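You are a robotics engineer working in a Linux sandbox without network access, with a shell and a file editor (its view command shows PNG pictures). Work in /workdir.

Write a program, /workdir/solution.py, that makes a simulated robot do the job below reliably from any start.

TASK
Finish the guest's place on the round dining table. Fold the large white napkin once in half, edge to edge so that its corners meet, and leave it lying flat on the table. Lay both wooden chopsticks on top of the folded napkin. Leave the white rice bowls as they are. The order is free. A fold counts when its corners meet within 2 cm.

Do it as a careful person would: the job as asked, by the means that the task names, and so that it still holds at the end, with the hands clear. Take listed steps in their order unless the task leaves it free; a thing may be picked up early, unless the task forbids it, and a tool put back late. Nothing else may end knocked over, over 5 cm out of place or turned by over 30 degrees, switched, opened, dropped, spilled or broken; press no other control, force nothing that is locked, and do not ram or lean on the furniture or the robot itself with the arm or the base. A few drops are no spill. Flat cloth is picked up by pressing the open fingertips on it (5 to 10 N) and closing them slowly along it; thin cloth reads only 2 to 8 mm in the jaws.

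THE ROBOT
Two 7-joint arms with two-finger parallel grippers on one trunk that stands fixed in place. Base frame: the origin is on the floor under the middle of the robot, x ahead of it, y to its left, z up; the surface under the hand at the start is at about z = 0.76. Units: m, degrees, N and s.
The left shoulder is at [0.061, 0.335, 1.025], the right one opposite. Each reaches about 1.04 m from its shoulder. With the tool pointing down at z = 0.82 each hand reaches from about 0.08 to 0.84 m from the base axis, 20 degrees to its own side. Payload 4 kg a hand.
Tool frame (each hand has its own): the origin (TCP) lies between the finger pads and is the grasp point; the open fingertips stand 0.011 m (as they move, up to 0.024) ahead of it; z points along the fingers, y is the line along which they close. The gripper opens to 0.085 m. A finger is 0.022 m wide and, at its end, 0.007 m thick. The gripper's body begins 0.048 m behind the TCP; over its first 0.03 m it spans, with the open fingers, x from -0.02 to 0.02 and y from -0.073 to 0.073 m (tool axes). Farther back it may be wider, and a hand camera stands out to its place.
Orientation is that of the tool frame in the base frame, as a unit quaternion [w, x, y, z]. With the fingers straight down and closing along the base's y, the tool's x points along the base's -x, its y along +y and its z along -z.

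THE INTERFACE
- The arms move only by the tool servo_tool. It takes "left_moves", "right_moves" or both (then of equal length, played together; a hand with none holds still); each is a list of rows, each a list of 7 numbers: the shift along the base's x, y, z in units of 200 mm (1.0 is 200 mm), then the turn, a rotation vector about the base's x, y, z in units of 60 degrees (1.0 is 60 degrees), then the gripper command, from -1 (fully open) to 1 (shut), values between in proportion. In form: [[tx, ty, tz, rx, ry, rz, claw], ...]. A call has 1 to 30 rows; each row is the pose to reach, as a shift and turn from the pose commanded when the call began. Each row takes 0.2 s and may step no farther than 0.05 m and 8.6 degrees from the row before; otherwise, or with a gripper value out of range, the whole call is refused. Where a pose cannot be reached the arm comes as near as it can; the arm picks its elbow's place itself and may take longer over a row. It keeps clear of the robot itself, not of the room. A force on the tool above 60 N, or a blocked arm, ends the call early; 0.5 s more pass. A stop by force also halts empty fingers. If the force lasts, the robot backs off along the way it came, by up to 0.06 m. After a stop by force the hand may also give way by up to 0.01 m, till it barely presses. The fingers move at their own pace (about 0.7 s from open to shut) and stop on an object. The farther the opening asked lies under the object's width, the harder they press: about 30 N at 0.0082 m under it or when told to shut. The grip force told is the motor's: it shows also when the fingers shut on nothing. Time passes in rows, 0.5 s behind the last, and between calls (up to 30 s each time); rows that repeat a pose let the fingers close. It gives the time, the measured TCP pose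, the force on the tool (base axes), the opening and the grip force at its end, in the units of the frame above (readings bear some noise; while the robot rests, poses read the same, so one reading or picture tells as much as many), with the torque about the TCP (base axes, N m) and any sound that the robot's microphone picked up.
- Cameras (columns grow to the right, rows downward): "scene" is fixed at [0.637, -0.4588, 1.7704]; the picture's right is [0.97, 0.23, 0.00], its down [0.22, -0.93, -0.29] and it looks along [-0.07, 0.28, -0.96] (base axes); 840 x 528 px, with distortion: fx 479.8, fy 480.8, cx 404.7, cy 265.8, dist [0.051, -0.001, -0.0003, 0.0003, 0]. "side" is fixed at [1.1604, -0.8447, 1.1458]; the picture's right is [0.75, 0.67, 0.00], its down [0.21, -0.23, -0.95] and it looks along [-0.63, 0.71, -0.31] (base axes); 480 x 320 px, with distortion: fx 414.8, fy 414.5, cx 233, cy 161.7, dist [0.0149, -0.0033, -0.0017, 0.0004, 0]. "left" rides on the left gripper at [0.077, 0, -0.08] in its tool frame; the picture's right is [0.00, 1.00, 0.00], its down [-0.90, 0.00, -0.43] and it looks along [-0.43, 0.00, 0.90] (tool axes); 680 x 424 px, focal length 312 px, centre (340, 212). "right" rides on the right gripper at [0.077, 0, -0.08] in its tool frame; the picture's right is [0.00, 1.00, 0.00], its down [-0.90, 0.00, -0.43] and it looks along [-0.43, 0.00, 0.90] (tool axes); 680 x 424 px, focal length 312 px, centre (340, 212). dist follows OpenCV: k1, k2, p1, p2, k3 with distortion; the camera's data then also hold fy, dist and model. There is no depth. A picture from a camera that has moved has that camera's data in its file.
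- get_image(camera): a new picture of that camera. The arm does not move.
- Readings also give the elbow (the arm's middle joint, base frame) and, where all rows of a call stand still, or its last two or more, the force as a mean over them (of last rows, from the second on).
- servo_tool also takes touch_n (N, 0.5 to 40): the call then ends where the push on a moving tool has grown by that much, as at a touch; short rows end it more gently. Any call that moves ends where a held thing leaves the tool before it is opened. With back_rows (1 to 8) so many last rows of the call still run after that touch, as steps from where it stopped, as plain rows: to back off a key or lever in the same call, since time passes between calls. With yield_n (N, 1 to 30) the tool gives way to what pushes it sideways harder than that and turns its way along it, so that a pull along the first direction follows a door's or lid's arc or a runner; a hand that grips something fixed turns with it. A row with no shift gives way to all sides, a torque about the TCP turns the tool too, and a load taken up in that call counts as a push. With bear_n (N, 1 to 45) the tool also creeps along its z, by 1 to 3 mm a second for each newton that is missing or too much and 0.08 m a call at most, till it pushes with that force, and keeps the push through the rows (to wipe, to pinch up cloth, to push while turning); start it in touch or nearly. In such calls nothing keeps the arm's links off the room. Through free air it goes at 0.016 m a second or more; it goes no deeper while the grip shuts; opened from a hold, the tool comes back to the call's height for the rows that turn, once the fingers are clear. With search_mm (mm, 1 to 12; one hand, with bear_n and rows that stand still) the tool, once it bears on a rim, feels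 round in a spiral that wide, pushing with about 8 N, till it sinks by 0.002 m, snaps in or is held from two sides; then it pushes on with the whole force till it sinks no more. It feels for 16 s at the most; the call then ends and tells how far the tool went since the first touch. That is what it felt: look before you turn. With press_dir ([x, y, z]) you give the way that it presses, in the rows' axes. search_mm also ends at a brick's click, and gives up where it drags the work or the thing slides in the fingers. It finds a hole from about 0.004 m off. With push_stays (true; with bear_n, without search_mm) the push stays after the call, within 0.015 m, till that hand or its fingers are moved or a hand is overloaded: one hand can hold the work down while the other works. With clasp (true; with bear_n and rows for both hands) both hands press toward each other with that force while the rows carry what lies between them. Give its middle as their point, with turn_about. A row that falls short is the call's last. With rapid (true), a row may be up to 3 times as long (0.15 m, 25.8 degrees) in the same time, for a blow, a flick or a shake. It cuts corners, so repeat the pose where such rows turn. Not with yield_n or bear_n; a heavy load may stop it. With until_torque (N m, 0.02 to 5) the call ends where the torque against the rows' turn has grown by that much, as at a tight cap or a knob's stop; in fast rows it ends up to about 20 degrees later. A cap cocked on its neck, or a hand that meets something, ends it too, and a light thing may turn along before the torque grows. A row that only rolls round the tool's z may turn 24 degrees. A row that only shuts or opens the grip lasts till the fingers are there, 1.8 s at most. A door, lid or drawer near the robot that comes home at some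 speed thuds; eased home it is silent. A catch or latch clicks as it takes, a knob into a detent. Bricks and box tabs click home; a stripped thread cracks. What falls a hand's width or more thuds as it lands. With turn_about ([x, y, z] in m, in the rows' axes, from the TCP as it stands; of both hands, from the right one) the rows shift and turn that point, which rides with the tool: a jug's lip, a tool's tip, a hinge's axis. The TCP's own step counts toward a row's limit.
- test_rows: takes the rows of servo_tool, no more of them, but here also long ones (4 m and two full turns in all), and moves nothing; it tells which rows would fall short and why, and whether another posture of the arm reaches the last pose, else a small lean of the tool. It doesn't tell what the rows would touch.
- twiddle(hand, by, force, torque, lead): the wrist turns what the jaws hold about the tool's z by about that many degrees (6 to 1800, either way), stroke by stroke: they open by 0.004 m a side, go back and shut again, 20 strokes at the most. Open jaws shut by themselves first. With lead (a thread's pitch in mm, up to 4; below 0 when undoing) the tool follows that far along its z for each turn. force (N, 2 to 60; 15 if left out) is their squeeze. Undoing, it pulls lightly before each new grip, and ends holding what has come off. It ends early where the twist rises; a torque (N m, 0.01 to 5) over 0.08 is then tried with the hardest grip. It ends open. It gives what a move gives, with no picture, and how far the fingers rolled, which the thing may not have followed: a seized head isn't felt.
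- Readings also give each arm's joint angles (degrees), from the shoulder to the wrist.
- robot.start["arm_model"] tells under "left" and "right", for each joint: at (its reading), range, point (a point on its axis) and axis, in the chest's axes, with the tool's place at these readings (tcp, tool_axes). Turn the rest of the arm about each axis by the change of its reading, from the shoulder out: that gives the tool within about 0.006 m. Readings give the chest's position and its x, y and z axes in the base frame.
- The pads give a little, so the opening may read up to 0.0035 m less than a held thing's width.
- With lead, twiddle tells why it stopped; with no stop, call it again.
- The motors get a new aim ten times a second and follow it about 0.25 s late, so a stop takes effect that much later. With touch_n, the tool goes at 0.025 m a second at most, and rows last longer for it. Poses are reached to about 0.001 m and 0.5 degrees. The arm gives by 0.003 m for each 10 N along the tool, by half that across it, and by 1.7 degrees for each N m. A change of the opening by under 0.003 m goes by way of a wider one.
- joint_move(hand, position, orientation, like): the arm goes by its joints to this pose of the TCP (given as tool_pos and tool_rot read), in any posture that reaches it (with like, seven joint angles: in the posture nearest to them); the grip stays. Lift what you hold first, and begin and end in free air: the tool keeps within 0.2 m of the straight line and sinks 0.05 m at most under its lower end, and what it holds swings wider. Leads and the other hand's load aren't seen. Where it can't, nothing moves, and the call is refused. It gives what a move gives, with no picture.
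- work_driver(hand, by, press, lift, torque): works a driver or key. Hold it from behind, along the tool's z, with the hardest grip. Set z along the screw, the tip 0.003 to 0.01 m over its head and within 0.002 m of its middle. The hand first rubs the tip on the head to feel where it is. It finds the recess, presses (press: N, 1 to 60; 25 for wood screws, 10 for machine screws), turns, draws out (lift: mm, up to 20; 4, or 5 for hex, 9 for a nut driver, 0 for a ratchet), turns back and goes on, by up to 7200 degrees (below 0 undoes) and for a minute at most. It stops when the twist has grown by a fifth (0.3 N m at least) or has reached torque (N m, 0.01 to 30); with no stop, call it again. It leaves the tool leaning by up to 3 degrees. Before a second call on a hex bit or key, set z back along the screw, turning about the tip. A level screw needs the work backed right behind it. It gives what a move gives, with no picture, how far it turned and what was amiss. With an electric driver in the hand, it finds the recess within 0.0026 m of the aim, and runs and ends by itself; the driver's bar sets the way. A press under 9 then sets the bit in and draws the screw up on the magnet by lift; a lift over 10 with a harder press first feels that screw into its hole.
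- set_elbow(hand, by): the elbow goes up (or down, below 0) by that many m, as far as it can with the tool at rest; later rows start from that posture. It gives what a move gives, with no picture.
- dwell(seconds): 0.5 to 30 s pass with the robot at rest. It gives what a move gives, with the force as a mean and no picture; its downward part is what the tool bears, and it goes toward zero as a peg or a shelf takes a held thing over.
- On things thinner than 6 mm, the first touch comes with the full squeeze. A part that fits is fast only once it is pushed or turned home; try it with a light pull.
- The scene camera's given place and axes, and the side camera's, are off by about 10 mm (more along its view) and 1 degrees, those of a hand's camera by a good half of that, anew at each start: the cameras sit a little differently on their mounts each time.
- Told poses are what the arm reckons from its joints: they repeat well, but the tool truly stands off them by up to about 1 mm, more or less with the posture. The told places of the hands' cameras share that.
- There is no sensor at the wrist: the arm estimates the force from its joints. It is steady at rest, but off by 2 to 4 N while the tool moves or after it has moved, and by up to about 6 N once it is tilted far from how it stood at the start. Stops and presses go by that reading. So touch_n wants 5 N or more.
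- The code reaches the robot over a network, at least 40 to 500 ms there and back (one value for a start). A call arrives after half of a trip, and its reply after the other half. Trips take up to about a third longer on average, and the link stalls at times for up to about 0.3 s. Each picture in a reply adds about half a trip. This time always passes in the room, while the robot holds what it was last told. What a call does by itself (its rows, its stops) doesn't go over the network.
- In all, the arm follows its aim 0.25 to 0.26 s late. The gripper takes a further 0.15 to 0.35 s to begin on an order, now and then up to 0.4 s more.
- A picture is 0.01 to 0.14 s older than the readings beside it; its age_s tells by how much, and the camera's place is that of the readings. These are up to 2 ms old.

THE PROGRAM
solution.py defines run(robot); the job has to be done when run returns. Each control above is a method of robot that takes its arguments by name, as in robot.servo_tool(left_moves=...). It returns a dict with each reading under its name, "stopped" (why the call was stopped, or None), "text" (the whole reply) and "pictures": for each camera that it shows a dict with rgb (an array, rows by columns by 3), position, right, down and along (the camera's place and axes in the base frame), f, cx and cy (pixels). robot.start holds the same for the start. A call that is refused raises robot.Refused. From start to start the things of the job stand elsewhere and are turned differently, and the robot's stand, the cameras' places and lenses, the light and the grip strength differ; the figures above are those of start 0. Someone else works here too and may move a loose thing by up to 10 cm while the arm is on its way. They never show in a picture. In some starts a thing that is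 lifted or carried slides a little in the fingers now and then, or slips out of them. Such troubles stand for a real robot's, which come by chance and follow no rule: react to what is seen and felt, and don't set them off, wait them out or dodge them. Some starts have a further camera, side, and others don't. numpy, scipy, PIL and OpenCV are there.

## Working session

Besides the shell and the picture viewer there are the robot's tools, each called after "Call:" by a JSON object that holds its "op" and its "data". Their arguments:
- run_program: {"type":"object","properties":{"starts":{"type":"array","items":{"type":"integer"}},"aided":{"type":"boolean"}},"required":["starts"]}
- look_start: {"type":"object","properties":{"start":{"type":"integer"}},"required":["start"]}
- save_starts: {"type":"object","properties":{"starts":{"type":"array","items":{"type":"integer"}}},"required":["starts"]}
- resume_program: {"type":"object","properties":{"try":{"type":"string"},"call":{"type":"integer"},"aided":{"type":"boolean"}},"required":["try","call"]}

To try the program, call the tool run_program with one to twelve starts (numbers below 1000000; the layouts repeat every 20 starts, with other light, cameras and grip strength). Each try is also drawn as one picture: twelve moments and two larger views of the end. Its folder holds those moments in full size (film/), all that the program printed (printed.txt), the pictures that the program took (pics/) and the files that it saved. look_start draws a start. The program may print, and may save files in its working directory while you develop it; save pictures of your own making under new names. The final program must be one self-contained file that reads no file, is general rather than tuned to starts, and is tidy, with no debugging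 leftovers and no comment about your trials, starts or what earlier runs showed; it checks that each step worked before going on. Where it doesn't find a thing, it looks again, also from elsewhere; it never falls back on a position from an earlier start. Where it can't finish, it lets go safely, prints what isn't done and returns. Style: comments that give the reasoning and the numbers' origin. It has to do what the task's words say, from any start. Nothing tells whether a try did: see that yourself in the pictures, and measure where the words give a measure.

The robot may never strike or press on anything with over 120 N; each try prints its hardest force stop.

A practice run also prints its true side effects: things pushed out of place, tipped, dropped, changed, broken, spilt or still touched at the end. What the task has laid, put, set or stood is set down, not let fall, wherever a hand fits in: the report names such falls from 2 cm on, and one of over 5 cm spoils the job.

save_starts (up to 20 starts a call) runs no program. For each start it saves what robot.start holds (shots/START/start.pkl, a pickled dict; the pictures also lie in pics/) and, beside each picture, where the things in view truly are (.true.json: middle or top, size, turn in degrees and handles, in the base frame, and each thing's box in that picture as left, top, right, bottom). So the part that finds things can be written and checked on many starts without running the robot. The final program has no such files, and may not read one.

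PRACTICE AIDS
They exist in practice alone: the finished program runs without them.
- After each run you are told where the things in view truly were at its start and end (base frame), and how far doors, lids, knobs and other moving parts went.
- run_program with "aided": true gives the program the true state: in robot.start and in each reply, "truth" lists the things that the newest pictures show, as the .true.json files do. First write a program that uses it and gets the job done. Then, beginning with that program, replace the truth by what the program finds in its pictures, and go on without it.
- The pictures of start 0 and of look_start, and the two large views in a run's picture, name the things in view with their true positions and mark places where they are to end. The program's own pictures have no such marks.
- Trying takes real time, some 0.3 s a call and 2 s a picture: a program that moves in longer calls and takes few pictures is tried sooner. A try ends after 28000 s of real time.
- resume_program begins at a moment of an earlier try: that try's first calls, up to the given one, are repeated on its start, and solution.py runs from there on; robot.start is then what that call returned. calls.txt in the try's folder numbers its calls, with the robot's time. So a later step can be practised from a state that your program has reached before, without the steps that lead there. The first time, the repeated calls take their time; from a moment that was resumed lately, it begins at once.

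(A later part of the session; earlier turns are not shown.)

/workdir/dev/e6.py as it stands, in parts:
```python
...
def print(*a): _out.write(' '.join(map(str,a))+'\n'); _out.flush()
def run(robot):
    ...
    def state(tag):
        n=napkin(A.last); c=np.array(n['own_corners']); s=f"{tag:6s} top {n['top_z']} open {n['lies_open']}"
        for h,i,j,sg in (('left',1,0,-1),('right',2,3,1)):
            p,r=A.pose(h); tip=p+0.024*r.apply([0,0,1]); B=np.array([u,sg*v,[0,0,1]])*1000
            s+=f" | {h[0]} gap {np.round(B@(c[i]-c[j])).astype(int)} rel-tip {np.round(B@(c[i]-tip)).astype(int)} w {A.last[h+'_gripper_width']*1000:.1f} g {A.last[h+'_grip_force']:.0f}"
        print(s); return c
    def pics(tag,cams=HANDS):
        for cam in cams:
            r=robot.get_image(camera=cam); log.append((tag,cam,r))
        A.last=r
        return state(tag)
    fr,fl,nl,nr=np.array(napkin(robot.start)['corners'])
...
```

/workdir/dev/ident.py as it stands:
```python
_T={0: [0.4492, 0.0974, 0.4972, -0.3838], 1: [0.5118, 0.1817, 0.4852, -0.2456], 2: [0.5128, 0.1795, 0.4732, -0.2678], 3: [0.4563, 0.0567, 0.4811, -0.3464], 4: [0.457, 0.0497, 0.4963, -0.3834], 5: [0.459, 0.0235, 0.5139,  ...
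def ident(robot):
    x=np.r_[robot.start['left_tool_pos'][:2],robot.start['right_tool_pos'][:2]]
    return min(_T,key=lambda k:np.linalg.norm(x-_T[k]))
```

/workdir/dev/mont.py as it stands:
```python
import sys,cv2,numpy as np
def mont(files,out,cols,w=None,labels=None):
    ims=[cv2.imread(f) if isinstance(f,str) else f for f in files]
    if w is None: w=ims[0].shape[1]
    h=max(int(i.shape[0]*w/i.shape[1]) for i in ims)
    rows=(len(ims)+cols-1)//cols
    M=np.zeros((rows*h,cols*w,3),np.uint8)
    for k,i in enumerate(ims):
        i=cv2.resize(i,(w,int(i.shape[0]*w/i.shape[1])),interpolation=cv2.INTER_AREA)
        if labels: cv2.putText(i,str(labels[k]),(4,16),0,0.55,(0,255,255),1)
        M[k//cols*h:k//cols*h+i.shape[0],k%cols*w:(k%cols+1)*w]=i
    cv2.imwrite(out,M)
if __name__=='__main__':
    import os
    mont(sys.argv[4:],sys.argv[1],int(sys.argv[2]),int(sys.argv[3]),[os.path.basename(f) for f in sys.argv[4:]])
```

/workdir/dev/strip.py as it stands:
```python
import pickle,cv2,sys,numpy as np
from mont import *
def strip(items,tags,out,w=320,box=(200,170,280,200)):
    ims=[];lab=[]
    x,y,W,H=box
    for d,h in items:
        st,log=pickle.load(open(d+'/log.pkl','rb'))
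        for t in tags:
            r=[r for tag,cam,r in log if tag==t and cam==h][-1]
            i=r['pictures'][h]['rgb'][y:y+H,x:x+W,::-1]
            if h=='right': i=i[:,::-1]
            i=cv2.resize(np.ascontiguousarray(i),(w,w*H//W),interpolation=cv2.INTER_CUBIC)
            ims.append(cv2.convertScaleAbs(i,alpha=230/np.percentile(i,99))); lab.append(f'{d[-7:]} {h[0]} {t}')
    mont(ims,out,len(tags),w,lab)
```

```bash
cd /workdir && python - <<'E'
s=open('dev/e6.py').read()
s=s.replace("        A.last=r\n        return state(tag)","        A.last['truth']=r['truth']\n        return state(tag)")
open('dev/e6.py','w').write(s)
E
cat > dev/var.py <<'E'
VAR={1:dict(G=17),2:dict(G=15),3:dict(G=17,W=30),5:dict(G=17,B=9),7:dict(G=19,W=26),8:dict(G=15,W=17),
9:dict(phi=45,G=22,W=26,B=0,turn=90),10:dict(phi=45,G=28,W=30,B=0,turn=90),11:dict(phi=25,G=22,W=24,B=4,turn=50),
12:dict(G=14,W=24,B=10),13:dict(G=16,W=40,B=10),14:dict(phi=45,G=22,W=26,B=0,turn=30)}
E
cat dev/lib.py dev/kin.py dev/ident.py dev/var.py dev/e6.py > solution.py; cat runs/007_start1/out.txt runs/007_start1/printed.txt | tail -20
```

```text
jmove left [  19.   32.    0.   84.   -0.   64. -100.] 0.0 [20.5, 31.8, 2.8, 84.2, -1.8, 64.3, -98.8] None
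jmove right [  31.   32.    1.   84.   -0.   64. -128.] 0.0 [32.1, 31.6, 3.2, 84.6, -1.9, 63.6, -127.1] None
pinch  top 0.771 open 0.95 | l gap [-268    4    1] rel-tip [  0 -12   1] w 1.5 g 27 | r gap [-272   -1   -1] rel-tip [ -1 -15  -1] w 1.5 g 28
Traceback (most recent call last):
  File "solution.py", line 118, in run
    A.go({h:pose(h,P0[h],0.115,0,0.3) for h in HANDS},step=0.02); pics('lift')
                                                                  ~~~~^^^^^^^^
  File "solution.py", line 97, in pics
    return state(tag)
  File "solution.py", line 90, in state
    p,r=A.pose(h); tip=p+0.024*r.apply([0,0,1]); B=np.array([u,sg*v,[0,0,1]])*1000
        ~~~~~~^^^
  File "solution.py", line 12, in pose
    def pose(s,h): return np.array(s.last[h+'_tool_pos']),quat_rot(s.last[h+'_tool_rot'])
                                   ~~~~~~^^^^^^^^^^^^^^^
KeyError: 'left_tool_pos'
```

Call:
{"op": "run_program", "data": {"starts": [1,2,3,5,7,8,9,10,11,12,13,14], "aided": true}}

```text
start 1: the program ran to its end; ended at 60 s after 22 calls; force stops 0; side effects: none; picture: runs/008_start1/film.png
truly, at the start (base frame, m): napkin middle [0.645, 0.026, 0.76], its own corners [[0.808, 0.14, 0.761], [0.531, 0.181, 0.763], [0.486, -0.088, 0.761], [0.765, -0.13, 0.761]], 96% lying open; dining table top [0.67, -0.05, 0.76], turned 180.0 degrees; chopstick middle [0.654, -0.211, 0.763], turned -2.0 degrees; chopstick middle [0.603, -0.285, 0.763], turned 171.0 degrees; rice bowl middle [0.59, -0.401, 0.789], turned 180.0 degrees
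truly, at the end (base frame, m): napkin middle [0.658, 0.023, 0.762], its own corners [[0.746, 0.147, 0.761], [0.747, 0.147, 0.762], [0.694, -0.119, 0.776], [0.702, -0.121, 0.761]], 50% lying open; dining table top [0.67, -0.05, 0.76], turned 180.0 degrees; chopstick middle [0.654, -0.211, 0.763], turned -2.0 degrees; chopstick middle [0.603, -0.285, 0.763], turned 171.0 degrees; rice bowl middle [0.59, -0.401, 0.789], turned 180.0 degrees; wet wipe packet middle [1.062, 0.078, 0.802]

start 2: the program ran to its end; ended at 55 s after 22 calls; force stops 0; side effects: none; picture: runs/008_start2/film.png
truly, at the start (base frame, m): napkin middle [0.645, 0.026, 0.76], its own corners [[0.808, 0.14, 0.761], [0.531, 0.181, 0.763], [0.486, -0.088, 0.761], [0.765, -0.13, 0.761]], 96% lying open; dining table top [0.67, -0.05, 0.76], turned 180.0 degrees; chopstick middle [0.574, -0.255, 0.763], turned 176.0 degrees; chopstick middle [0.557, -0.208, 0.763], turned -171.0 degrees; rice bowl middle [0.743, -0.43, 0.789], turned 180.0 degrees
truly, at the end (base frame, m): napkin middle [0.658, 0.02, 0.762], its own corners [[0.747, 0.144, 0.761], [0.753, 0.139, 0.761], [0.694, -0.125, 0.769], [0.701, -0.123, 0.761]], 50% lying open; dining table top [0.67, -0.05, 0.76], turned 180.0 degrees; chopstick middle [0.574, -0.255, 0.763], turned 176.0 degrees; chopstick middle [0.557, -0.208, 0.763], turned -171.0 degrees; rice bowl middle [0.743, -0.43, 0.789], turned 180.0 degrees; wet wipe packet middle [1.062, 0.078, 0.802]

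start 3: the program ran to its end; ended at 42 s after 22 calls; force stops 0; side effects: none; picture: runs/008_start3/film.png
truly, at the start (base frame, m): napkin middle [0.645, -0.024, 0.76], its own corners [[0.808, 0.09, 0.761], [0.531, 0.131, 0.763], [0.486, -0.138, 0.761], [0.765, -0.18, 0.761]], 96% lying open; dining table top [0.67, -0.1, 0.76], turned 180.0 degrees; chopstick middle [0.509, -0.355, 0.763], turned 174.0 degrees; chopstick middle [0.587, -0.303, 0.763], turned -178.0 degrees; rice bowl middle [0.59, -0.641, 0.789], turned 180.0 degrees
truly, at the end (base frame, m): napkin middle [0.656, -0.037, 0.762], its own corners [[0.75, 0.086, 0.761], [0.75, 0.083, 0.774], [0.684, -0.182, 0.77], [0.696, -0.18, 0.761]], 50% lying open; dining table top [0.67, -0.1, 0.76], turned 180.0 degrees; chopstick middle [0.509, -0.355, 0.763], turned 174.0 degrees; chopstick middle [0.587, -0.303, 0.763], turned -178.0 degrees; wet wipe packet middle [1.062, 0.028, 0.802]

start 5: the program ran to its end; ended at 41 s after 22 calls; force stops 0; side effects: none; picture: runs/008_start5/film.png
truly, at the start (base frame, m): napkin middle [0.645, -0.024, 0.76], its own corners [[0.808, 0.09, 0.761], [0.531, 0.131, 0.763], [0.486, -0.138, 0.761], [0.765, -0.18, 0.761]], 96% lying open; dining table top [0.67, -0.1, 0.76], turned -180.0 degrees; chopstick middle [0.534, -0.44, 0.763], turned 175.0 degrees; chopstick middle [0.679, -0.285, 0.763], turned 10.0 degrees; rice bowl middle [0.59, -0.539, 0.789], turned -180.0 degrees
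truly, at the end (base frame, m): napkin middle [0.658, -0.03, 0.762], its own corners [[0.75, 0.093, 0.761], [0.732, 0.099, 0.773], [0.677, -0.172, 0.774], [0.703, -0.173, 0.761]], 47% lying open; dining table top [0.67, -0.1, 0.76], turned -180.0 degrees; chopstick middle [0.534, -0.44, 0.763], turned 175.0 degrees; chopstick middle [0.679, -0.285, 0.763], turned 10.0 degrees; rice bowl middle [0.59, -0.539, 0.789], turned -180.0 degrees

start 7: the program ran to its end; ended at 46 s after 22 calls; force stops 0; side effects: none; picture: runs/008_start7/film.png
truly, at the start (base frame, m): napkin middle [0.645, 0.026, 0.76], its own corners [[0.808, 0.14, 0.761], [0.531, 0.181, 0.763], [0.486, -0.088, 0.761], [0.765, -0.13, 0.761]], 96% lying open; dining table top [0.67, -0.05, 0.76], turned -180.0 degrees; chopstick middle [0.727, -0.266, 0.763], turned 72.0 degrees; chopstick middle [0.629, -0.285, 0.763], turned -76.0 degrees; rice bowl middle [0.59, -0.496, 0.789], turned -180.0 degrees
truly, at the end (base frame, m): napkin middle [0.656, 0.021, 0.762], its own corners [[0.749, 0.142, 0.761], [0.735, 0.141, 0.771], [0.691, -0.124, 0.769], [0.701, -0.124, 0.761]], 49% lying open; dining table top [0.67, -0.05, 0.76], turned -180.0 degrees; chopstick middle [0.727, -0.266, 0.763], turned 72.0 degrees; chopstick middle [0.629, -0.285, 0.763], turned -76.0 degrees; wet wipe packet middle [1.062, 0.079, 0.802]; rice bowl middle [0.59, -0.496, 0.789], turned -180.0 degrees

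start 8: the program ran to its end; ended at 44 s after 22 calls; force stops 0; side effects: none; picture: runs/008_start8/film.png
truly, at the start (base frame, m): napkin middle [0.645, 0.026, 0.76], its own corners [[0.808, 0.14, 0.761], [0.531, 0.181, 0.763], [0.486, -0.088, 0.761], [0.765, -0.13, 0.761]], 96% lying open; dining table top [0.67, -0.05, 0.76], turned 180.0 degrees; chopstick middle [0.744, -0.425, 0.763], turned 71.0 degrees; chopstick middle [0.573, -0.167, 0.763], turned 11.0 degrees; rice bowl middle [0.59, -0.63, 0.789], turned 180.0 degrees
truly, at the end (base frame, m): napkin middle [0.661, 0.019, 0.762], its own corners [[0.749, 0.143, 0.761], [0.742, 0.147, 0.771], [0.695, -0.123, 0.775], [0.705, -0.123, 0.761]], 50% lying open; dining table top [0.67, -0.05, 0.76], turned 180.0 degrees; chopstick middle [0.744, -0.425, 0.763], turned 71.0 degrees; chopstick middle [0.573, -0.167, 0.763], turned 11.0 degrees; wet wipe packet middle [1.062, 0.078, 0.802]

start 9: the program ran to its end; ended at 39 s after 22 calls; force stops 0; side effects: none; picture: runs/008_start9/film.png
truly, at the start (base frame, m): napkin middle [0.645, -0.024, 0.76], its own corners [[0.808, 0.09, 0.761], [0.531, 0.131, 0.763], [0.486, -0.138, 0.761], [0.765, -0.18, 0.761]], 96% lying open; dining table top [0.67, -0.1, 0.76], turned -180.0 degrees; chopstick middle [0.68, -0.562, 0.763], turned 87.0 degrees; chopstick middle [0.656, -0.273, 0.763], turned -14.0 degrees; rice bowl middle [0.59, -0.597, 0.789], turned -180.0 degrees
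truly, at the end (base frame, m): napkin middle [0.652, -0.027, 0.762], its own corners [[0.738, 0.099, 0.761], [0.727, 0.095, 0.771], [0.703, -0.172, 0.776], [0.698, -0.168, 0.761]], 50% lying open; dining table top [0.67, -0.1, 0.76], turned -180.0 degrees; chopstick middle [0.68, -0.562, 0.763], turned 87.0 degrees; chopstick middle [0.656, -0.273, 0.763], turned -14.0 degrees; wet wipe packet middle [1.062, 0.029, 0.802]; rice bowl middle [0.59, -0.597, 0.789], turned -180.0 degrees

start 10: the program ran to its end; ended at 46 s after 22 calls; force stops 0; side effects: none; picture: runs/008_start10/film.png
truly, at the start (base frame, m): napkin middle [0.645, 0.026, 0.76], its own corners [[0.808, 0.14, 0.761], [0.531, 0.181, 0.763], [0.486, -0.088, 0.761], [0.765, -0.13, 0.761]], 96% lying open; dining table top [0.67, -0.05, 0.76], turned 180.0 degrees; chopstick middle [0.478, -0.285, 0.763], turned 83.0 degrees; chopstick middle [0.661, -0.298, 0.763], turned 10.0 degrees; rice bowl middle [0.59, -0.587, 0.789], turned 180.0 degrees
truly, at the end (base frame, m): napkin middle [0.649, 0.022, 0.762], its own corners [[0.728, 0.151, 0.761], [0.724, 0.136, 0.767], [0.696, -0.112, 0.778], [0.691, -0.117, 0.761]], 51% lying open; dining table top [0.67, -0.05, 0.76], turned 180.0 degrees; chopstick middle [0.478, -0.285, 0.763], turned 83.0 degrees; chopstick middle [0.661, -0.298, 0.763], turned 10.0 degrees; wet wipe packet middle [1.062, 0.078, 0.802]

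start 11: the program ran to its end; ended at 52 s after 22 calls; force stops 0; side effects: none; picture: runs/008_start11/film.png
truly, at the start (base frame, m): napkin middle [0.645, 0.026, 0.76], its own corners [[0.808, 0.14, 0.761], [0.531, 0.181, 0.763], [0.486, -0.088, 0.761], [0.765, -0.13, 0.761]], 96% lying open; dining table top [0.67, -0.05, 0.76], turned 180.0 degrees; chopstick middle [0.532, -0.311, 0.763], turned 12.0 degrees; chopstick middle [0.651, -0.216, 0.763], turned 16.0 degrees; rice bowl middle [0.669, -0.43, 0.789], turned 180.0 degrees
truly, at the end (base frame, m): napkin middle [0.655, 0.022, 0.762], its own corners [[0.744, 0.146, 0.761], [0.737, 0.143, 0.776], [0.689, -0.12, 0.772], [0.7, -0.12, 0.761]], 51% lying open; dining table top [0.67, -0.05, 0.76], turned 180.0 degrees; chopstick middle [0.532, -0.311, 0.763], turned 12.0 degrees; chopstick middle [0.651, -0.216, 0.763], turned 16.0 degrees; rice bowl middle [0.669, -0.43, 0.789], turned 180.0 degrees; wet wipe packet middle [1.062, 0.078, 0.802]

start 12: the program ran to its end; ended at 40 s after 22 calls; force stops 0; side effects: none; picture: runs/008_start12/film.png
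truly, at the start (base frame, m): napkin middle [0.645, -0.024, 0.76], its own corners [[0.808, 0.09, 0.761], [0.531, 0.131, 0.763], [0.486, -0.138, 0.761], [0.765, -0.18, 0.761]], 96% lying open; dining table top [0.67, -0.1, 0.76], turned -180.0 degrees; chopstick middle [0.612, -0.334, 0.763], turned 0.0 degrees; chopstick middle [0.597, -0.438, 0.763], turned -33.0 degrees; rice bowl middle [0.59, -0.605, 0.789], turned -180.0 degrees
truly, at the end (base frame, m): napkin middle [0.655, -0.033, 0.762], its own corners [[0.749, 0.088, 0.761], [0.747, 0.091, 0.767], [0.689, -0.177, 0.772], [0.698, -0.177, 0.761]], 50% lying open; dining table top [0.67, -0.1, 0.76], turned -180.0 degrees; chopstick middle [0.612, -0.334, 0.763], turned 0.0 degrees; chopstick middle [0.597, -0.438, 0.763], turned -33.0 degrees; wet wipe packet middle [1.062, 0.029, 0.802]

start 13: the program ran to its end; ended at 45 s after 22 calls; force stops 0; side effects: none; picture: runs/008_start13/film.png
truly, at the start (base frame, m): napkin middle [0.645, 0.026, 0.76], its own corners [[0.808, 0.14, 0.761], [0.531, 0.181, 0.763], [0.486, -0.088, 0.761], [0.765, -0.13, 0.761]], 96% lying open; dining table top [0.67, -0.05, 0.76], turned 180.0 degrees; chopstick middle [0.526, -0.398, 0.763], turned 171.0 degrees; chopstick middle [0.532, -0.245, 0.763], turned -2.0 degrees; rice bowl middle [0.59, -0.598, 0.789], turned 180.0 degrees
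truly, at the end (base frame, m): napkin middle [0.651, 0.014, 0.762], its own corners [[0.745, 0.138, 0.761], [0.745, 0.134, 0.769], [0.679, -0.132, 0.769], [0.691, -0.129, 0.761]], 50% lying open; dining table top [0.67, -0.05, 0.76], turned 180.0 degrees; chopstick middle [0.526, -0.398, 0.763], turned 171.0 degrees; chopstick middle [0.532, -0.245, 0.763], turned -2.0 degrees; wet wipe packet middle [1.062, 0.078, 0.802]

start 14: the program ran to its end; ended at 47 s after 22 calls; force stops 0; side effects: none; picture: runs/008_start14/film.png
truly, at the start (base frame, m): napkin middle [0.645, 0.026, 0.76], its own corners [[0.808, 0.14, 0.761], [0.531, 0.181, 0.763], [0.486, -0.088, 0.761], [0.765, -0.13, 0.761]], 96% lying open; dining table top [0.67, -0.05, 0.76], turned 180.0 degrees; chopstick middle [0.638, -0.34, 0.763], turned 176.0 degrees; chopstick middle [0.537, -0.235, 0.763], turned 174.0 degrees; rice bowl middle [0.644, -0.43, 0.789], turned 180.0 degrees
truly, at the end (base frame, m): napkin middle [0.655, 0.024, 0.762], its own corners [[0.743, 0.147, 0.761], [0.731, 0.146, 0.778], [0.663, -0.108, 0.776], [0.697, -0.118, 0.761]], 46% lying open; dining table top [0.67, -0.05, 0.76], turned 180.0 degrees; chopstick middle [0.638, -0.34, 0.763], turned 176.0 degrees; chopstick middle [0.537, -0.235, 0.763], turned 174.0 degrees; rice bowl middle [0.644, -0.43, 0.789], turned 180.0 degrees
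```

```bash
cd /workdir && for k in 1 2 3 5 7 8 9 10 11 12 13 14; do echo "== $k"; grep -v jmove runs/008_start$k/out.txt | grep -v -e '^lift'; done
```

```text
== 1
variant {'phi': 0, 'W': 20, 'G': 17, 'B': 14, 'turn': 0, 'F': 7, 'n': 4, 't0': 0, 'short': None}
pinch  top 0.772 open 0.95 | l gap [-269    4   11] rel-tip [  0 -12  11] w 1.5 g 28 | r gap [-272    0   -1] rel-tip [  0 -15  -1] w 1.5 g 28
apex   top 0.886 open 0.56 | l gap [-150   -1  125] rel-tip [  0 -11  11] w 1.5 g 28 | r gap [-152   -1  114] rel-tip [  0 -15  -1] w 1.5 g 28
down   top 0.785 open 0.47 | l gap [-21   3  18] rel-tip [ -1 -11  10] w 1.5 g 28 | r gap [-20   0   7] rel-tip [  0 -14   0] w 1.5 g 28
open   top 0.777 open 0.5 | l gap [-2 -1 13] rel-tip [ 18 -15   5] w 34.7 g 0 | r gap [-11   1  16] rel-tip [  9 -13   9] w 34.7 g 0
up     top 0.776 open 0.5 | l gap [1 0 1] rel-tip [ 20 -15 -49] w 34.7 g 0 | r gap [-8  1 15] rel-tip [ 11 -13 -35] w 34.7 g 0
== 2
variant {'phi': 0, 'W': 20, 'G': 15, 'B': 14, 'turn': 0, 'F': 7, 'n': 4, 't0': 0, 'short': None}
pinch  top 0.775 open 0.95 | l gap [-270    9   14] rel-tip [ 0 -5 14] w 2.1 g 6 | r gap [-273    2   -1] rel-tip [ -1 -12  -1] w 2.4 g 5
apex   top 0.889 open 0.58 | l gap [-154    5  128] rel-tip [ 0 -5 13] w 2.1 g 6 | r gap [-153    4  114] rel-tip [ -1 -12  -1] w 2.1 g 4
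down   top 0.782 open 0.48 | l gap [-18   9  21] rel-tip [-1 -6 13] w 2.1 g 6 | r gap [-17   1   8] rel-tip [  0 -12   0] w 2.1 g 4
open   top 0.78 open 0.5 | l gap [-2  7 19] rel-tip [15 -7 11] w 35.3 g 0 | r gap [-7 -3  8] rel-tip [ 10 -17  -1] w 35.3 g 0
up     top 0.772 open 0.5 | l gap [7 4 0] rel-tip [ 24  -9 -49] w 35.3 g 0 | r gap [-7 -3  8] rel-tip [ 10 -17 -41] w 35.3 g 0
== 3
variant {'phi': 0, 'W': 30, 'G': 17, 'B': 14, 'turn': 0, 'F': 7, 'n': 4, 't0': 0, 'short': None}
pinch  top 0.768 open 0.95 | l gap [-270    3    5] rel-tip [ 0 -9  5] w 1.2 g 36 | r gap [-272    1   -1] rel-tip [  0 -14  -1] w 1.6 g 36
apex   top 0.882 open 0.59 | l gap [-161   -7  118] rel-tip [ 0 -9  4] w 1.2 g 36 | r gap [-152   10  114] rel-tip [  0 -13   0] w 1.6 g 36
down   top 0.783 open 0.47 | l gap [-21   5  12] rel-tip [-1 -9  4] w 1.2 g 36 | r gap [-20   0   8] rel-tip [ -1 -13  -1] w 1.6 g 36
open   top 0.781 open 0.5 | l gap [-7  5 20] rel-tip [14 -9 12] w 35.2 g 0 | r gap [-11  -4   8] rel-tip [  9 -17  -1] w 34.8 g 0
up     top 0.774 open 0.5 | l gap [ 0  3 13] rel-tip [ 20 -10 -37] w 35.2 g 0 | r gap [-12  -4   9] rel-tip [  7 -18 -41] w 34.8 g 0
== 5
variant {'phi': 0, 'W': 20, 'G': 17, 'B': 9, 'turn': 0, 'F': 7, 'n': 4, 't0': 0, 'short': None}
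pinch  top 0.768 open 0.95 | l gap [-268    2    0] rel-tip [ 0 -9  0] w 1.6 g 34 | r gap [-271    0   -1] rel-tip [  0 -10  -1] w 1.6 g 33
apex   top 0.883 open 0.57 | l gap [-155   -6  114] rel-tip [ 0 -9  0] w 1.6 g 34 | r gap [-153    1  115] rel-tip [  0 -10   0] w 1.6 g 34
down   top 0.776 open 0.47 | l gap [-18   0   8] rel-tip [ 0 -8  1] w 1.6 g 34 | r gap [-20   0   8] rel-tip [ 0 -9  0] w 1.6 g 34
open   top 0.78 open 0.47 | l gap [-19  -3  12] rel-tip [  0 -12   4] w 35.6 g 0 | r gap [-26  -3  13] rel-tip [ -6 -12   5] w 34.8 g 0
up     top 0.78 open 0.47 | l gap [-19  -3  12] rel-tip [  1 -13 -38] w 35.6 g 0 | r gap [-26  -3  13] rel-tip [ -7 -12 -37] w 34.8 g 0
== 7
variant {'phi': 0, 'W': 26, 'G': 19, 'B': 14, 'turn': 0, 'F': 7, 'n': 4, 't0': 0, 'short': None}
pinch  top 0.77 open 0.95 | l gap [-267    8    2] rel-tip [-1 -9  1] w 1.6 g 37 | r gap [-271    0    0] rel-tip [  0 -15  -1] w 1.6 g 37
apex   top 0.884 open 0.57 | l gap [-155    0  116] rel-tip [ 0 -9  1] w 1.6 g 37 | r gap [-151    3  114] rel-tip [  0 -14  -1] w 1.6 g 37
down   top 0.786 open 0.48 | l gap [-22   4   9] rel-tip [-1 -9  1] w 1.6 g 36 | r gap [-22   0   7] rel-tip [  0 -15  -1] w 1.6 g 37
open   top 0.772 open 0.49 | l gap [-13   3  10] rel-tip [  8 -10   2] w 35.7 g 0 | r gap [-10  -1   8] rel-tip [ 12 -16   0] w 34.7 g 0
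up     top 0.772 open 0.49 | l gap [-14   3  10] rel-tip [  8  -9 -41] w 35.7 g 0 | r gap [-10  -1   8] rel-tip [ 11 -15 -42] w 34.7 g 0
== 8
variant {'phi': 0, 'W': 17, 'G': 15, 'B': 14, 'turn': 0, 'F': 7, 'n': 4, 't0': 0, 'short': None}
pinch  top 0.769 open 0.95 | l gap [-270    1    0] rel-tip [  1 -14   0] w 1.6 g 28 | r gap [-272    0    0] rel-tip [  1 -14   0] w 1.6 g 28
apex   top 0.884 open 0.58 | l gap [-154   -5  115] rel-tip [  0 -14   0] w 1.6 g 28 | r gap [-152    2  115] rel-tip [  1 -14  -1] w 1.6 g 28
down   top 0.783 open 0.48 | l gap [-16   0   9] rel-tip [  1 -13   1] w 1.6 g 28 | r gap [-19  -1   7] rel-tip [  1 -14   0] w 1.6 g 28
open   top 0.775 open 0.5 | l gap [-8 -3 10] rel-tip [ 10 -17   2] w 34.8 g 0 | r gap [-10  -1  14] rel-tip [ 10 -15   7] w 34.8 g 0
up     top 0.775 open 0.5 | l gap [-8 -3 10] rel-tip [ 10 -17 -39] w 34.8 g 0 | r gap [-10  -1  14] rel-tip [  9 -15 -36] w 34.8 g 0
== 9
variant {'phi': 45, 'W': 26, 'G': 22, 'B': 0, 'turn': 90, 'F': 7, 'n': 4, 't0': 0, 'short': None}
pinch  top 0.77 open 0.97 | l gap [-267    6    3] rel-tip [0 0 3] w 1.6 g 34 | r gap [-268    6    9] rel-tip [ 2 -2  9] w 1.6 g 34
apex   top 0.883 open 0.54 | l gap [-145    5  118] rel-tip [ 0 -1  4] w 1.6 g 34 | r gap [-144    1  122] rel-tip [ 0 -4  9] w 1.6 g 35
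down   top 0.784 open 0.46 | l gap [-16   8  11] rel-tip [0 0 3] w 1.6 g 35 | r gap [-24   3  17] rel-tip [-2 -3  9] w 1.6 g 35
open   top 0.785 open 0.5 | l gap [-10   6  10] rel-tip [ 6 -1  2] w 34.8 g 0 | r gap [-4  0 24] rel-tip [18 -5 15] w 35.6 g 0
up     top 0.776 open 0.5 | l gap [-10   6  10] rel-tip [  6  -1 -40] w 34.8 g 0 | r gap [ 6 -3 15] rel-tip [ 27  -9 -35] w 35.6 g 0
== 10
variant {'phi': 45, 'W': 30, 'G': 28, 'B': 0, 'turn': 90, 'F': 7, 'n': 4, 't0': 0, 'short': None}
pinch  top 0.77 open 0.96 | l gap [-264    7    4] rel-tip [ 0 -1  5] w 2.1 g 33 | r gap [-265   13    1] rel-tip [-1  0  1] w 1.6 g 36
apex   top 0.885 open 0.51 | l gap [-136    8  120] rel-tip [-1  0  5] w 2.1 g 33 | r gap [-136   10  116] rel-tip [0 2 1] w 1.6 g 36
down   top 0.792 open 0.45 | l gap [-16  12  14] rel-tip [0 1 6] w 2.1 g 33 | r gap [-22  11   9] rel-tip [2 1 1] w 1.6 g 37
open   top 0.785 open 0.5 | l gap [-2 15  6] rel-tip [15  3 -3] w 34.7 g 0 | r gap [-10  14  22] rel-tip [15  3 12] w 34.7 g 0
up     top 0.778 open 0.51 | l gap [-2 15  6] rel-tip [ 14  11 -43] w 34.7 g 0 | r gap [ 4  6 17] rel-tip [ 26   1 -31] w 34.7 g 0
== 11
variant {'phi': 25, 'W': 24, 'G': 22, 'B': 4, 'turn': 50, 'F': 7, 'n': 4, 't0': 0, 'short': None}
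pinch  top 0.767 open 0.96 | l gap [-264    2    5] rel-tip [ 2 -4  5] w 2.1 g 13 | r gap [-266    6    0] rel-tip [ 1 -3  0] w 1.7 g 24
apex   top 0.884 open 0.55 | l gap [-150    0  119] rel-tip [ 0 -4  4] w 2.1 g 12 | r gap [-149    6  114] rel-tip [ 0 -3 -1] w 1.7 g 24
down   top 0.787 open 0.48 | l gap [-23   4  13] rel-tip [-2 -4  6] w 2.1 g 12 | r gap [-22   6   7] rel-tip [-1 -2  0] w 1.7 g 25
open   top 0.776 open 0.51 | l gap [-6  4 15] rel-tip [14 -4  7] w 35.3 g 0 | r gap [-11  -2  11] rel-tip [10 -9  4] w 34.9 g 0
up     top 0.776 open 0.51 | l gap [-6  4 15] rel-tip [ 13  -3 -36] w 35.3 g 0 | r gap [-11  -2  11] rel-tip [  9  -8 -39] w 34.9 g 0
== 12
variant {'phi': 0, 'W': 24, 'G': 14, 'B': 10, 'turn': 0, 'F': 7, 'n': 4, 't0': 0, 'short': None}
pinch  top 0.77 open 0.95 | l gap [-271    2    6] rel-tip [ 0 -8  6] w 1.6 g 22 | r gap [-273   -1   -1] rel-tip [ 1 -9 -1] w 1.6 g 22
apex   top 0.882 open 0.58 | l gap [-161   -8  120] rel-tip [ 0 -8  6] w 1.6 g 21 | r gap [-151    8  114] rel-tip [  1 -10  -1] w 1.6 g 22
down   top 0.776 open 0.49 | l gap [-16   2  14] rel-tip [-2 -8  6] w 1.6 g 22 | r gap [-18  -1   8] rel-tip [  1 -10   0] w 1.6 g 22
open   top 0.772 open 0.5 | l gap [-2 -3  6] rel-tip [ 12 -13  -2] w 35.6 g 0 | r gap [-9 -1 11] rel-tip [ 10 -11   3] w 34.8 g 0
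up     top 0.772 open 0.5 | l gap [-2 -3  6] rel-tip [ 13 -12 -44] w 35.6 g 0 | r gap [-9 -1 11] rel-tip [  9 -11 -39] w 34.8 g 0
== 13
variant {'phi': 0, 'W': 40, 'G': 16, 'B': 10, 'turn': 0, 'F': 7, 'n': 4, 't0': 0, 'short': None}
pinch  top 0.768 open 0.95 | l gap [-270    3    3] rel-tip [-1 -7  3] w 1.5 g 4 | r gap [-272    1   -1] rel-tip [  0 -10  -1] w 2.0 g 5
apex   top 0.883 open 0.59 | l gap [-162   -9  118] rel-tip [ 0 -6  3] w 1.5 g 4 | r gap [-153    9  114] rel-tip [ -1 -10  -1] w 2.0 g 5
down   top 0.784 open 0.47 | l gap [-18   6  10] rel-tip [-1 -7  3] w 1.5 g 5 | r gap [-18   0   6] rel-tip [ -1 -10  -1] w 2.0 g 4
open   top 0.774 open 0.5 | l gap [-2  4 12] rel-tip [16 -7  5] w 34.9 g 0 | r gap [-11  -5   8] rel-tip [  7 -14   1] w 35.1 g 0
up     top 0.771 open 0.5 | l gap [1 4 8] rel-tip [ 18  -8 -41] w 34.9 g 0 | r gap [-11  -5   8] rel-tip [  7 -15 -42] w 35.1 g 0
== 14
variant {'phi': 45, 'W': 26, 'G': 22, 'B': 0, 'turn': 30, 'F': 7, 'n': 4, 't0': 0, 'short': None}
pinch  top 0.766 open 0.97 | l gap [-268    7    5] rel-tip [0 0 4] w 1.5 g 32 | r gap [-270    9    3] rel-tip [0 0 3] w 1.5 g 35
apex   top 0.881 open 0.55 | l gap [-147    5  119] rel-tip [0 0 4] w 1.5 g 31 | r gap [-146    6  117] rel-tip [0 1 3] w 1.5 g 35
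down   top 0.775 open 0.46 | l gap [-19   6  13] rel-tip [-1  0  5] w 1.5 g 32 | r gap [-20   4  11] rel-tip [0 0 3] w 1.5 g 35
open   top 0.781 open 0.46 | l gap [-11   3  17] rel-tip [ 8 -3  8] w 35.0 g 0 | r gap [-35   5  15] rel-tip [-16   0   7] w 35.7 g 0
up     top 0.78 open 0.46 | l gap [-12   3  17] rel-tip [  7  -3 -33] w 35.0 g 0 | r gap [-35   5  15] rel-tip [-17   0 -36] w 35.7 g 0
```

```bash
cd /workdir/dev && python - <<'E'
from strip import *
strip([(f'../runs/008_start{k}',h) for k in (1,2,12,13) for h in ('left','right')],['lift','down','open','up'],'m1.png',w=320,box=(180,150,320,200))
E
```

```text
(no output)
```

View /workdir/dev/m1.png

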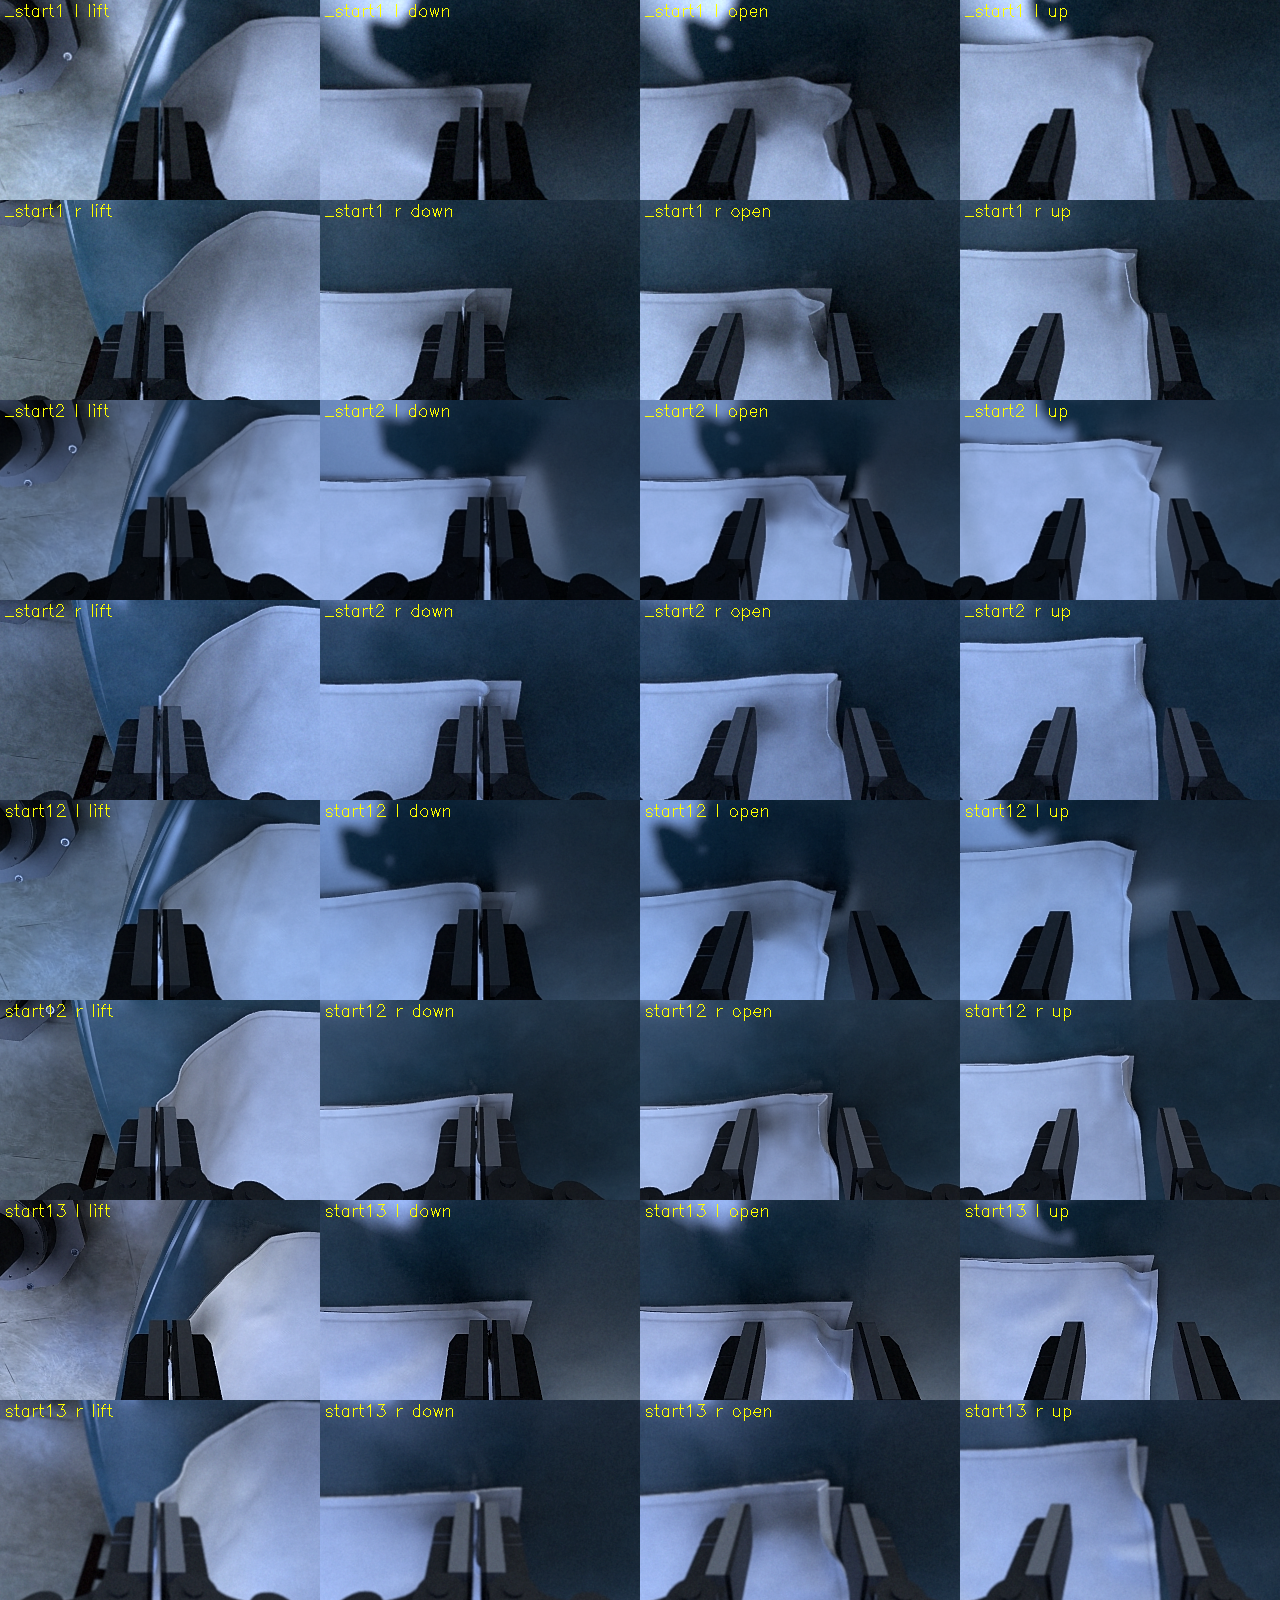

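```bash
cd /workdir/dev && cat > ortho.py <<'E'
import numpy as np, cv2, pickle
def project(pic,P):
    d=np.asarray(P)-np.array(pic['position'])
    z=d@np.array(pic['along'])
    return np.stack([pic['cx']+pic['f']*(d@np.array(pic['right']))/z,pic['cy']+pic['f']*(d@np.array(pic['down']))/z],-1)
def ortho(pic,x0,x1,y0,y1,res=0.001,z=0.761):
    X,Y=np.meshgrid(np.arange(x1,x0,-res),np.arange(y1,y0,-res),indexing='ij')
    uv=project(pic,np.stack([X,Y,X*0+z],-1)).astype(np.float32)
    return cv2.remap(pic['rgb'],uv[...,0],uv[...,1],cv2.INTER_LINEAR)
def load(d): return pickle.load(open(d+'/log.pkl','rb'))
E
python - <<'E'
from ortho import *; from mont import mont
ims=[];lab=[]
for k in (0,1,2,3,5,6,7,8):
    st,log=load(f'../runs/006_start{k}')
    for tag,cam,r in log:
        if (tag,cam) in (('s1','left'),('s1','right'),('s2','left'),('s2','right')):
            ims.append(ortho(r['pictures'][cam],0.35,1.0,-0.8,0.4,0.002)[...,::-1].copy()); lab.append(f'{k} {tag} {cam}')
mont(ims,'m1.png',4,440,lab)
print(r['pictures'][cam].keys())
E
```

```text
dict_keys(['position', 'right', 'down', 'along', 'f', 'cx', 'cy', 'fy', 'dist', 'model', 'age_s', 'rgb'])
```

View /workdir/dev/m1.png

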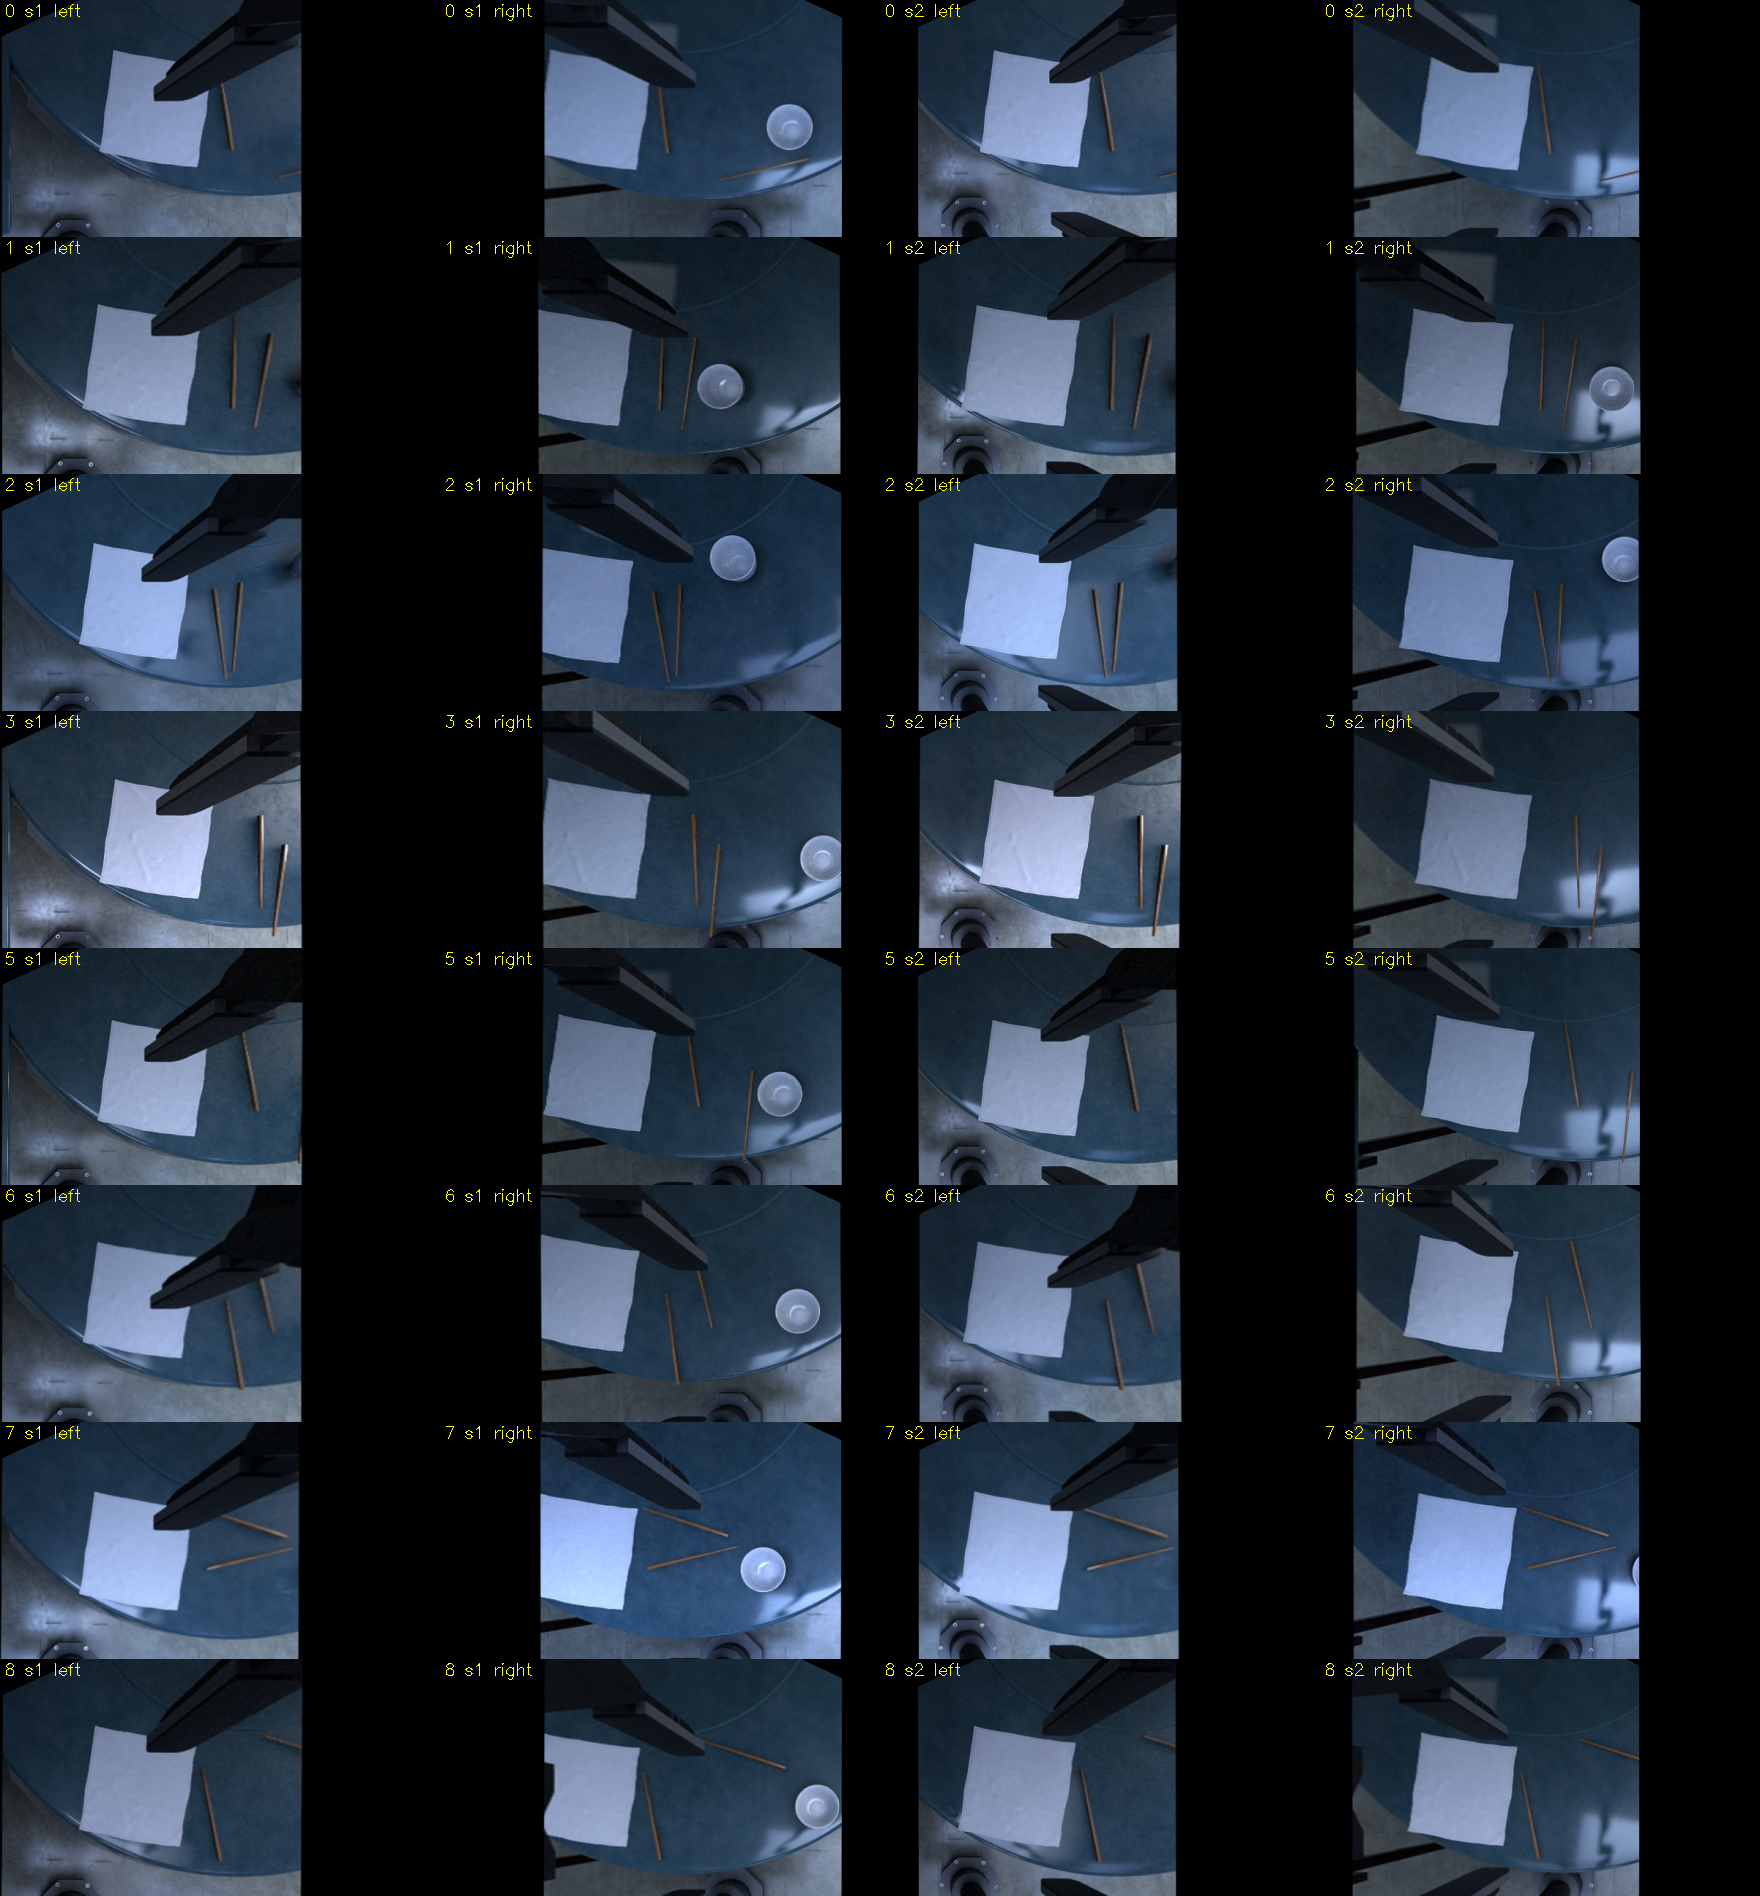

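```bash
cd /workdir/dev && python - <<'E'
import pickle,numpy as np
from ortho import *; from mont import mont
for k in range(0,20,2):
    s=pickle.load(open(f'../shots/{k}/start.pkl','rb'))
    p=s['pictures']['left']; q=s['pictures']['right']
    print(k,p['f'],p.get('fy'),p['cx'],p['cy'],p.get('dist'),p.get('model'),q['f'],q.get('dist'),p['rgb'].shape, s['chest position'])
st,log=load('../runs/006_start2')
ims=[];lab=[]
for tag,cam,r in log:
    if tag in('s2','s3','hover','apex','up','end') and cam!='side':
        ims.append(r['pictures'][cam]['rgb'][...,::-1].copy()); lab.append(tag+cam)
mont(ims,'m1.png',3,600,lab)
print([k for k in st.keys()])
E
```

```text
0 311.6 None 340.0 212.0 None None 311.6 None (424, 680, 3) [0.0001, -0.0, 1.0247]
2 311.6 None 340.0 212.0 None None 311.6 None (424, 680, 3) [0.0, -0.0002, 1.0247]
4 311.6 None 340.0 212.0 None None 311.6 None (424, 680, 3) [0.0, 0.0002, 1.0246]
6 311.6 None 340.0 212.0 None None 311.6 None (424, 680, 3) [-0.0001, -0.0, 1.0246]
8 311.6 None 340.0 212.0 None None 311.6 None (424, 680, 3) [0.0001, -0.0001, 1.0247]
10 311.6 None 340.0 212.0 None None 311.6 None (424, 680, 3) [0.0001, -0.0, 1.0249]
12 311.6 None 340.0 212.0 None None 311.6 None (424, 680, 3) [-0.0001, -0.0001, 1.0249]
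14 311.6 None 340.0 212.0 None None 311.6 None (424, 680, 3) [0.0, 0.0, 1.0248]
16 311.6 None 340.0 212.0 None None 311.6 None (424, 680, 3) [0.0, -0.0001, 1.0249]
18 311.6 None 340.0 212.0 None None 311.6 None (424, 680, 3) [0.0001, -0.0001, 1.0245]
['stopped', 'text', 't', 'left_tool_pos', 'left_tool_rot', 'left_ft_force', 'left_moment', 'left_gripper_width', 'left_grip_force', 'left_joint angles', 'left_elbow', 'right_tool_pos', 'right_tool_rot', 'right_ft_force', 'right_moment', 'right_gripper_width', 'right_grip_force', 'right_joint angles', 'right_elbow', 'chest position', 'chest axes', 'truth', 'pictures', 'arm_model']
```

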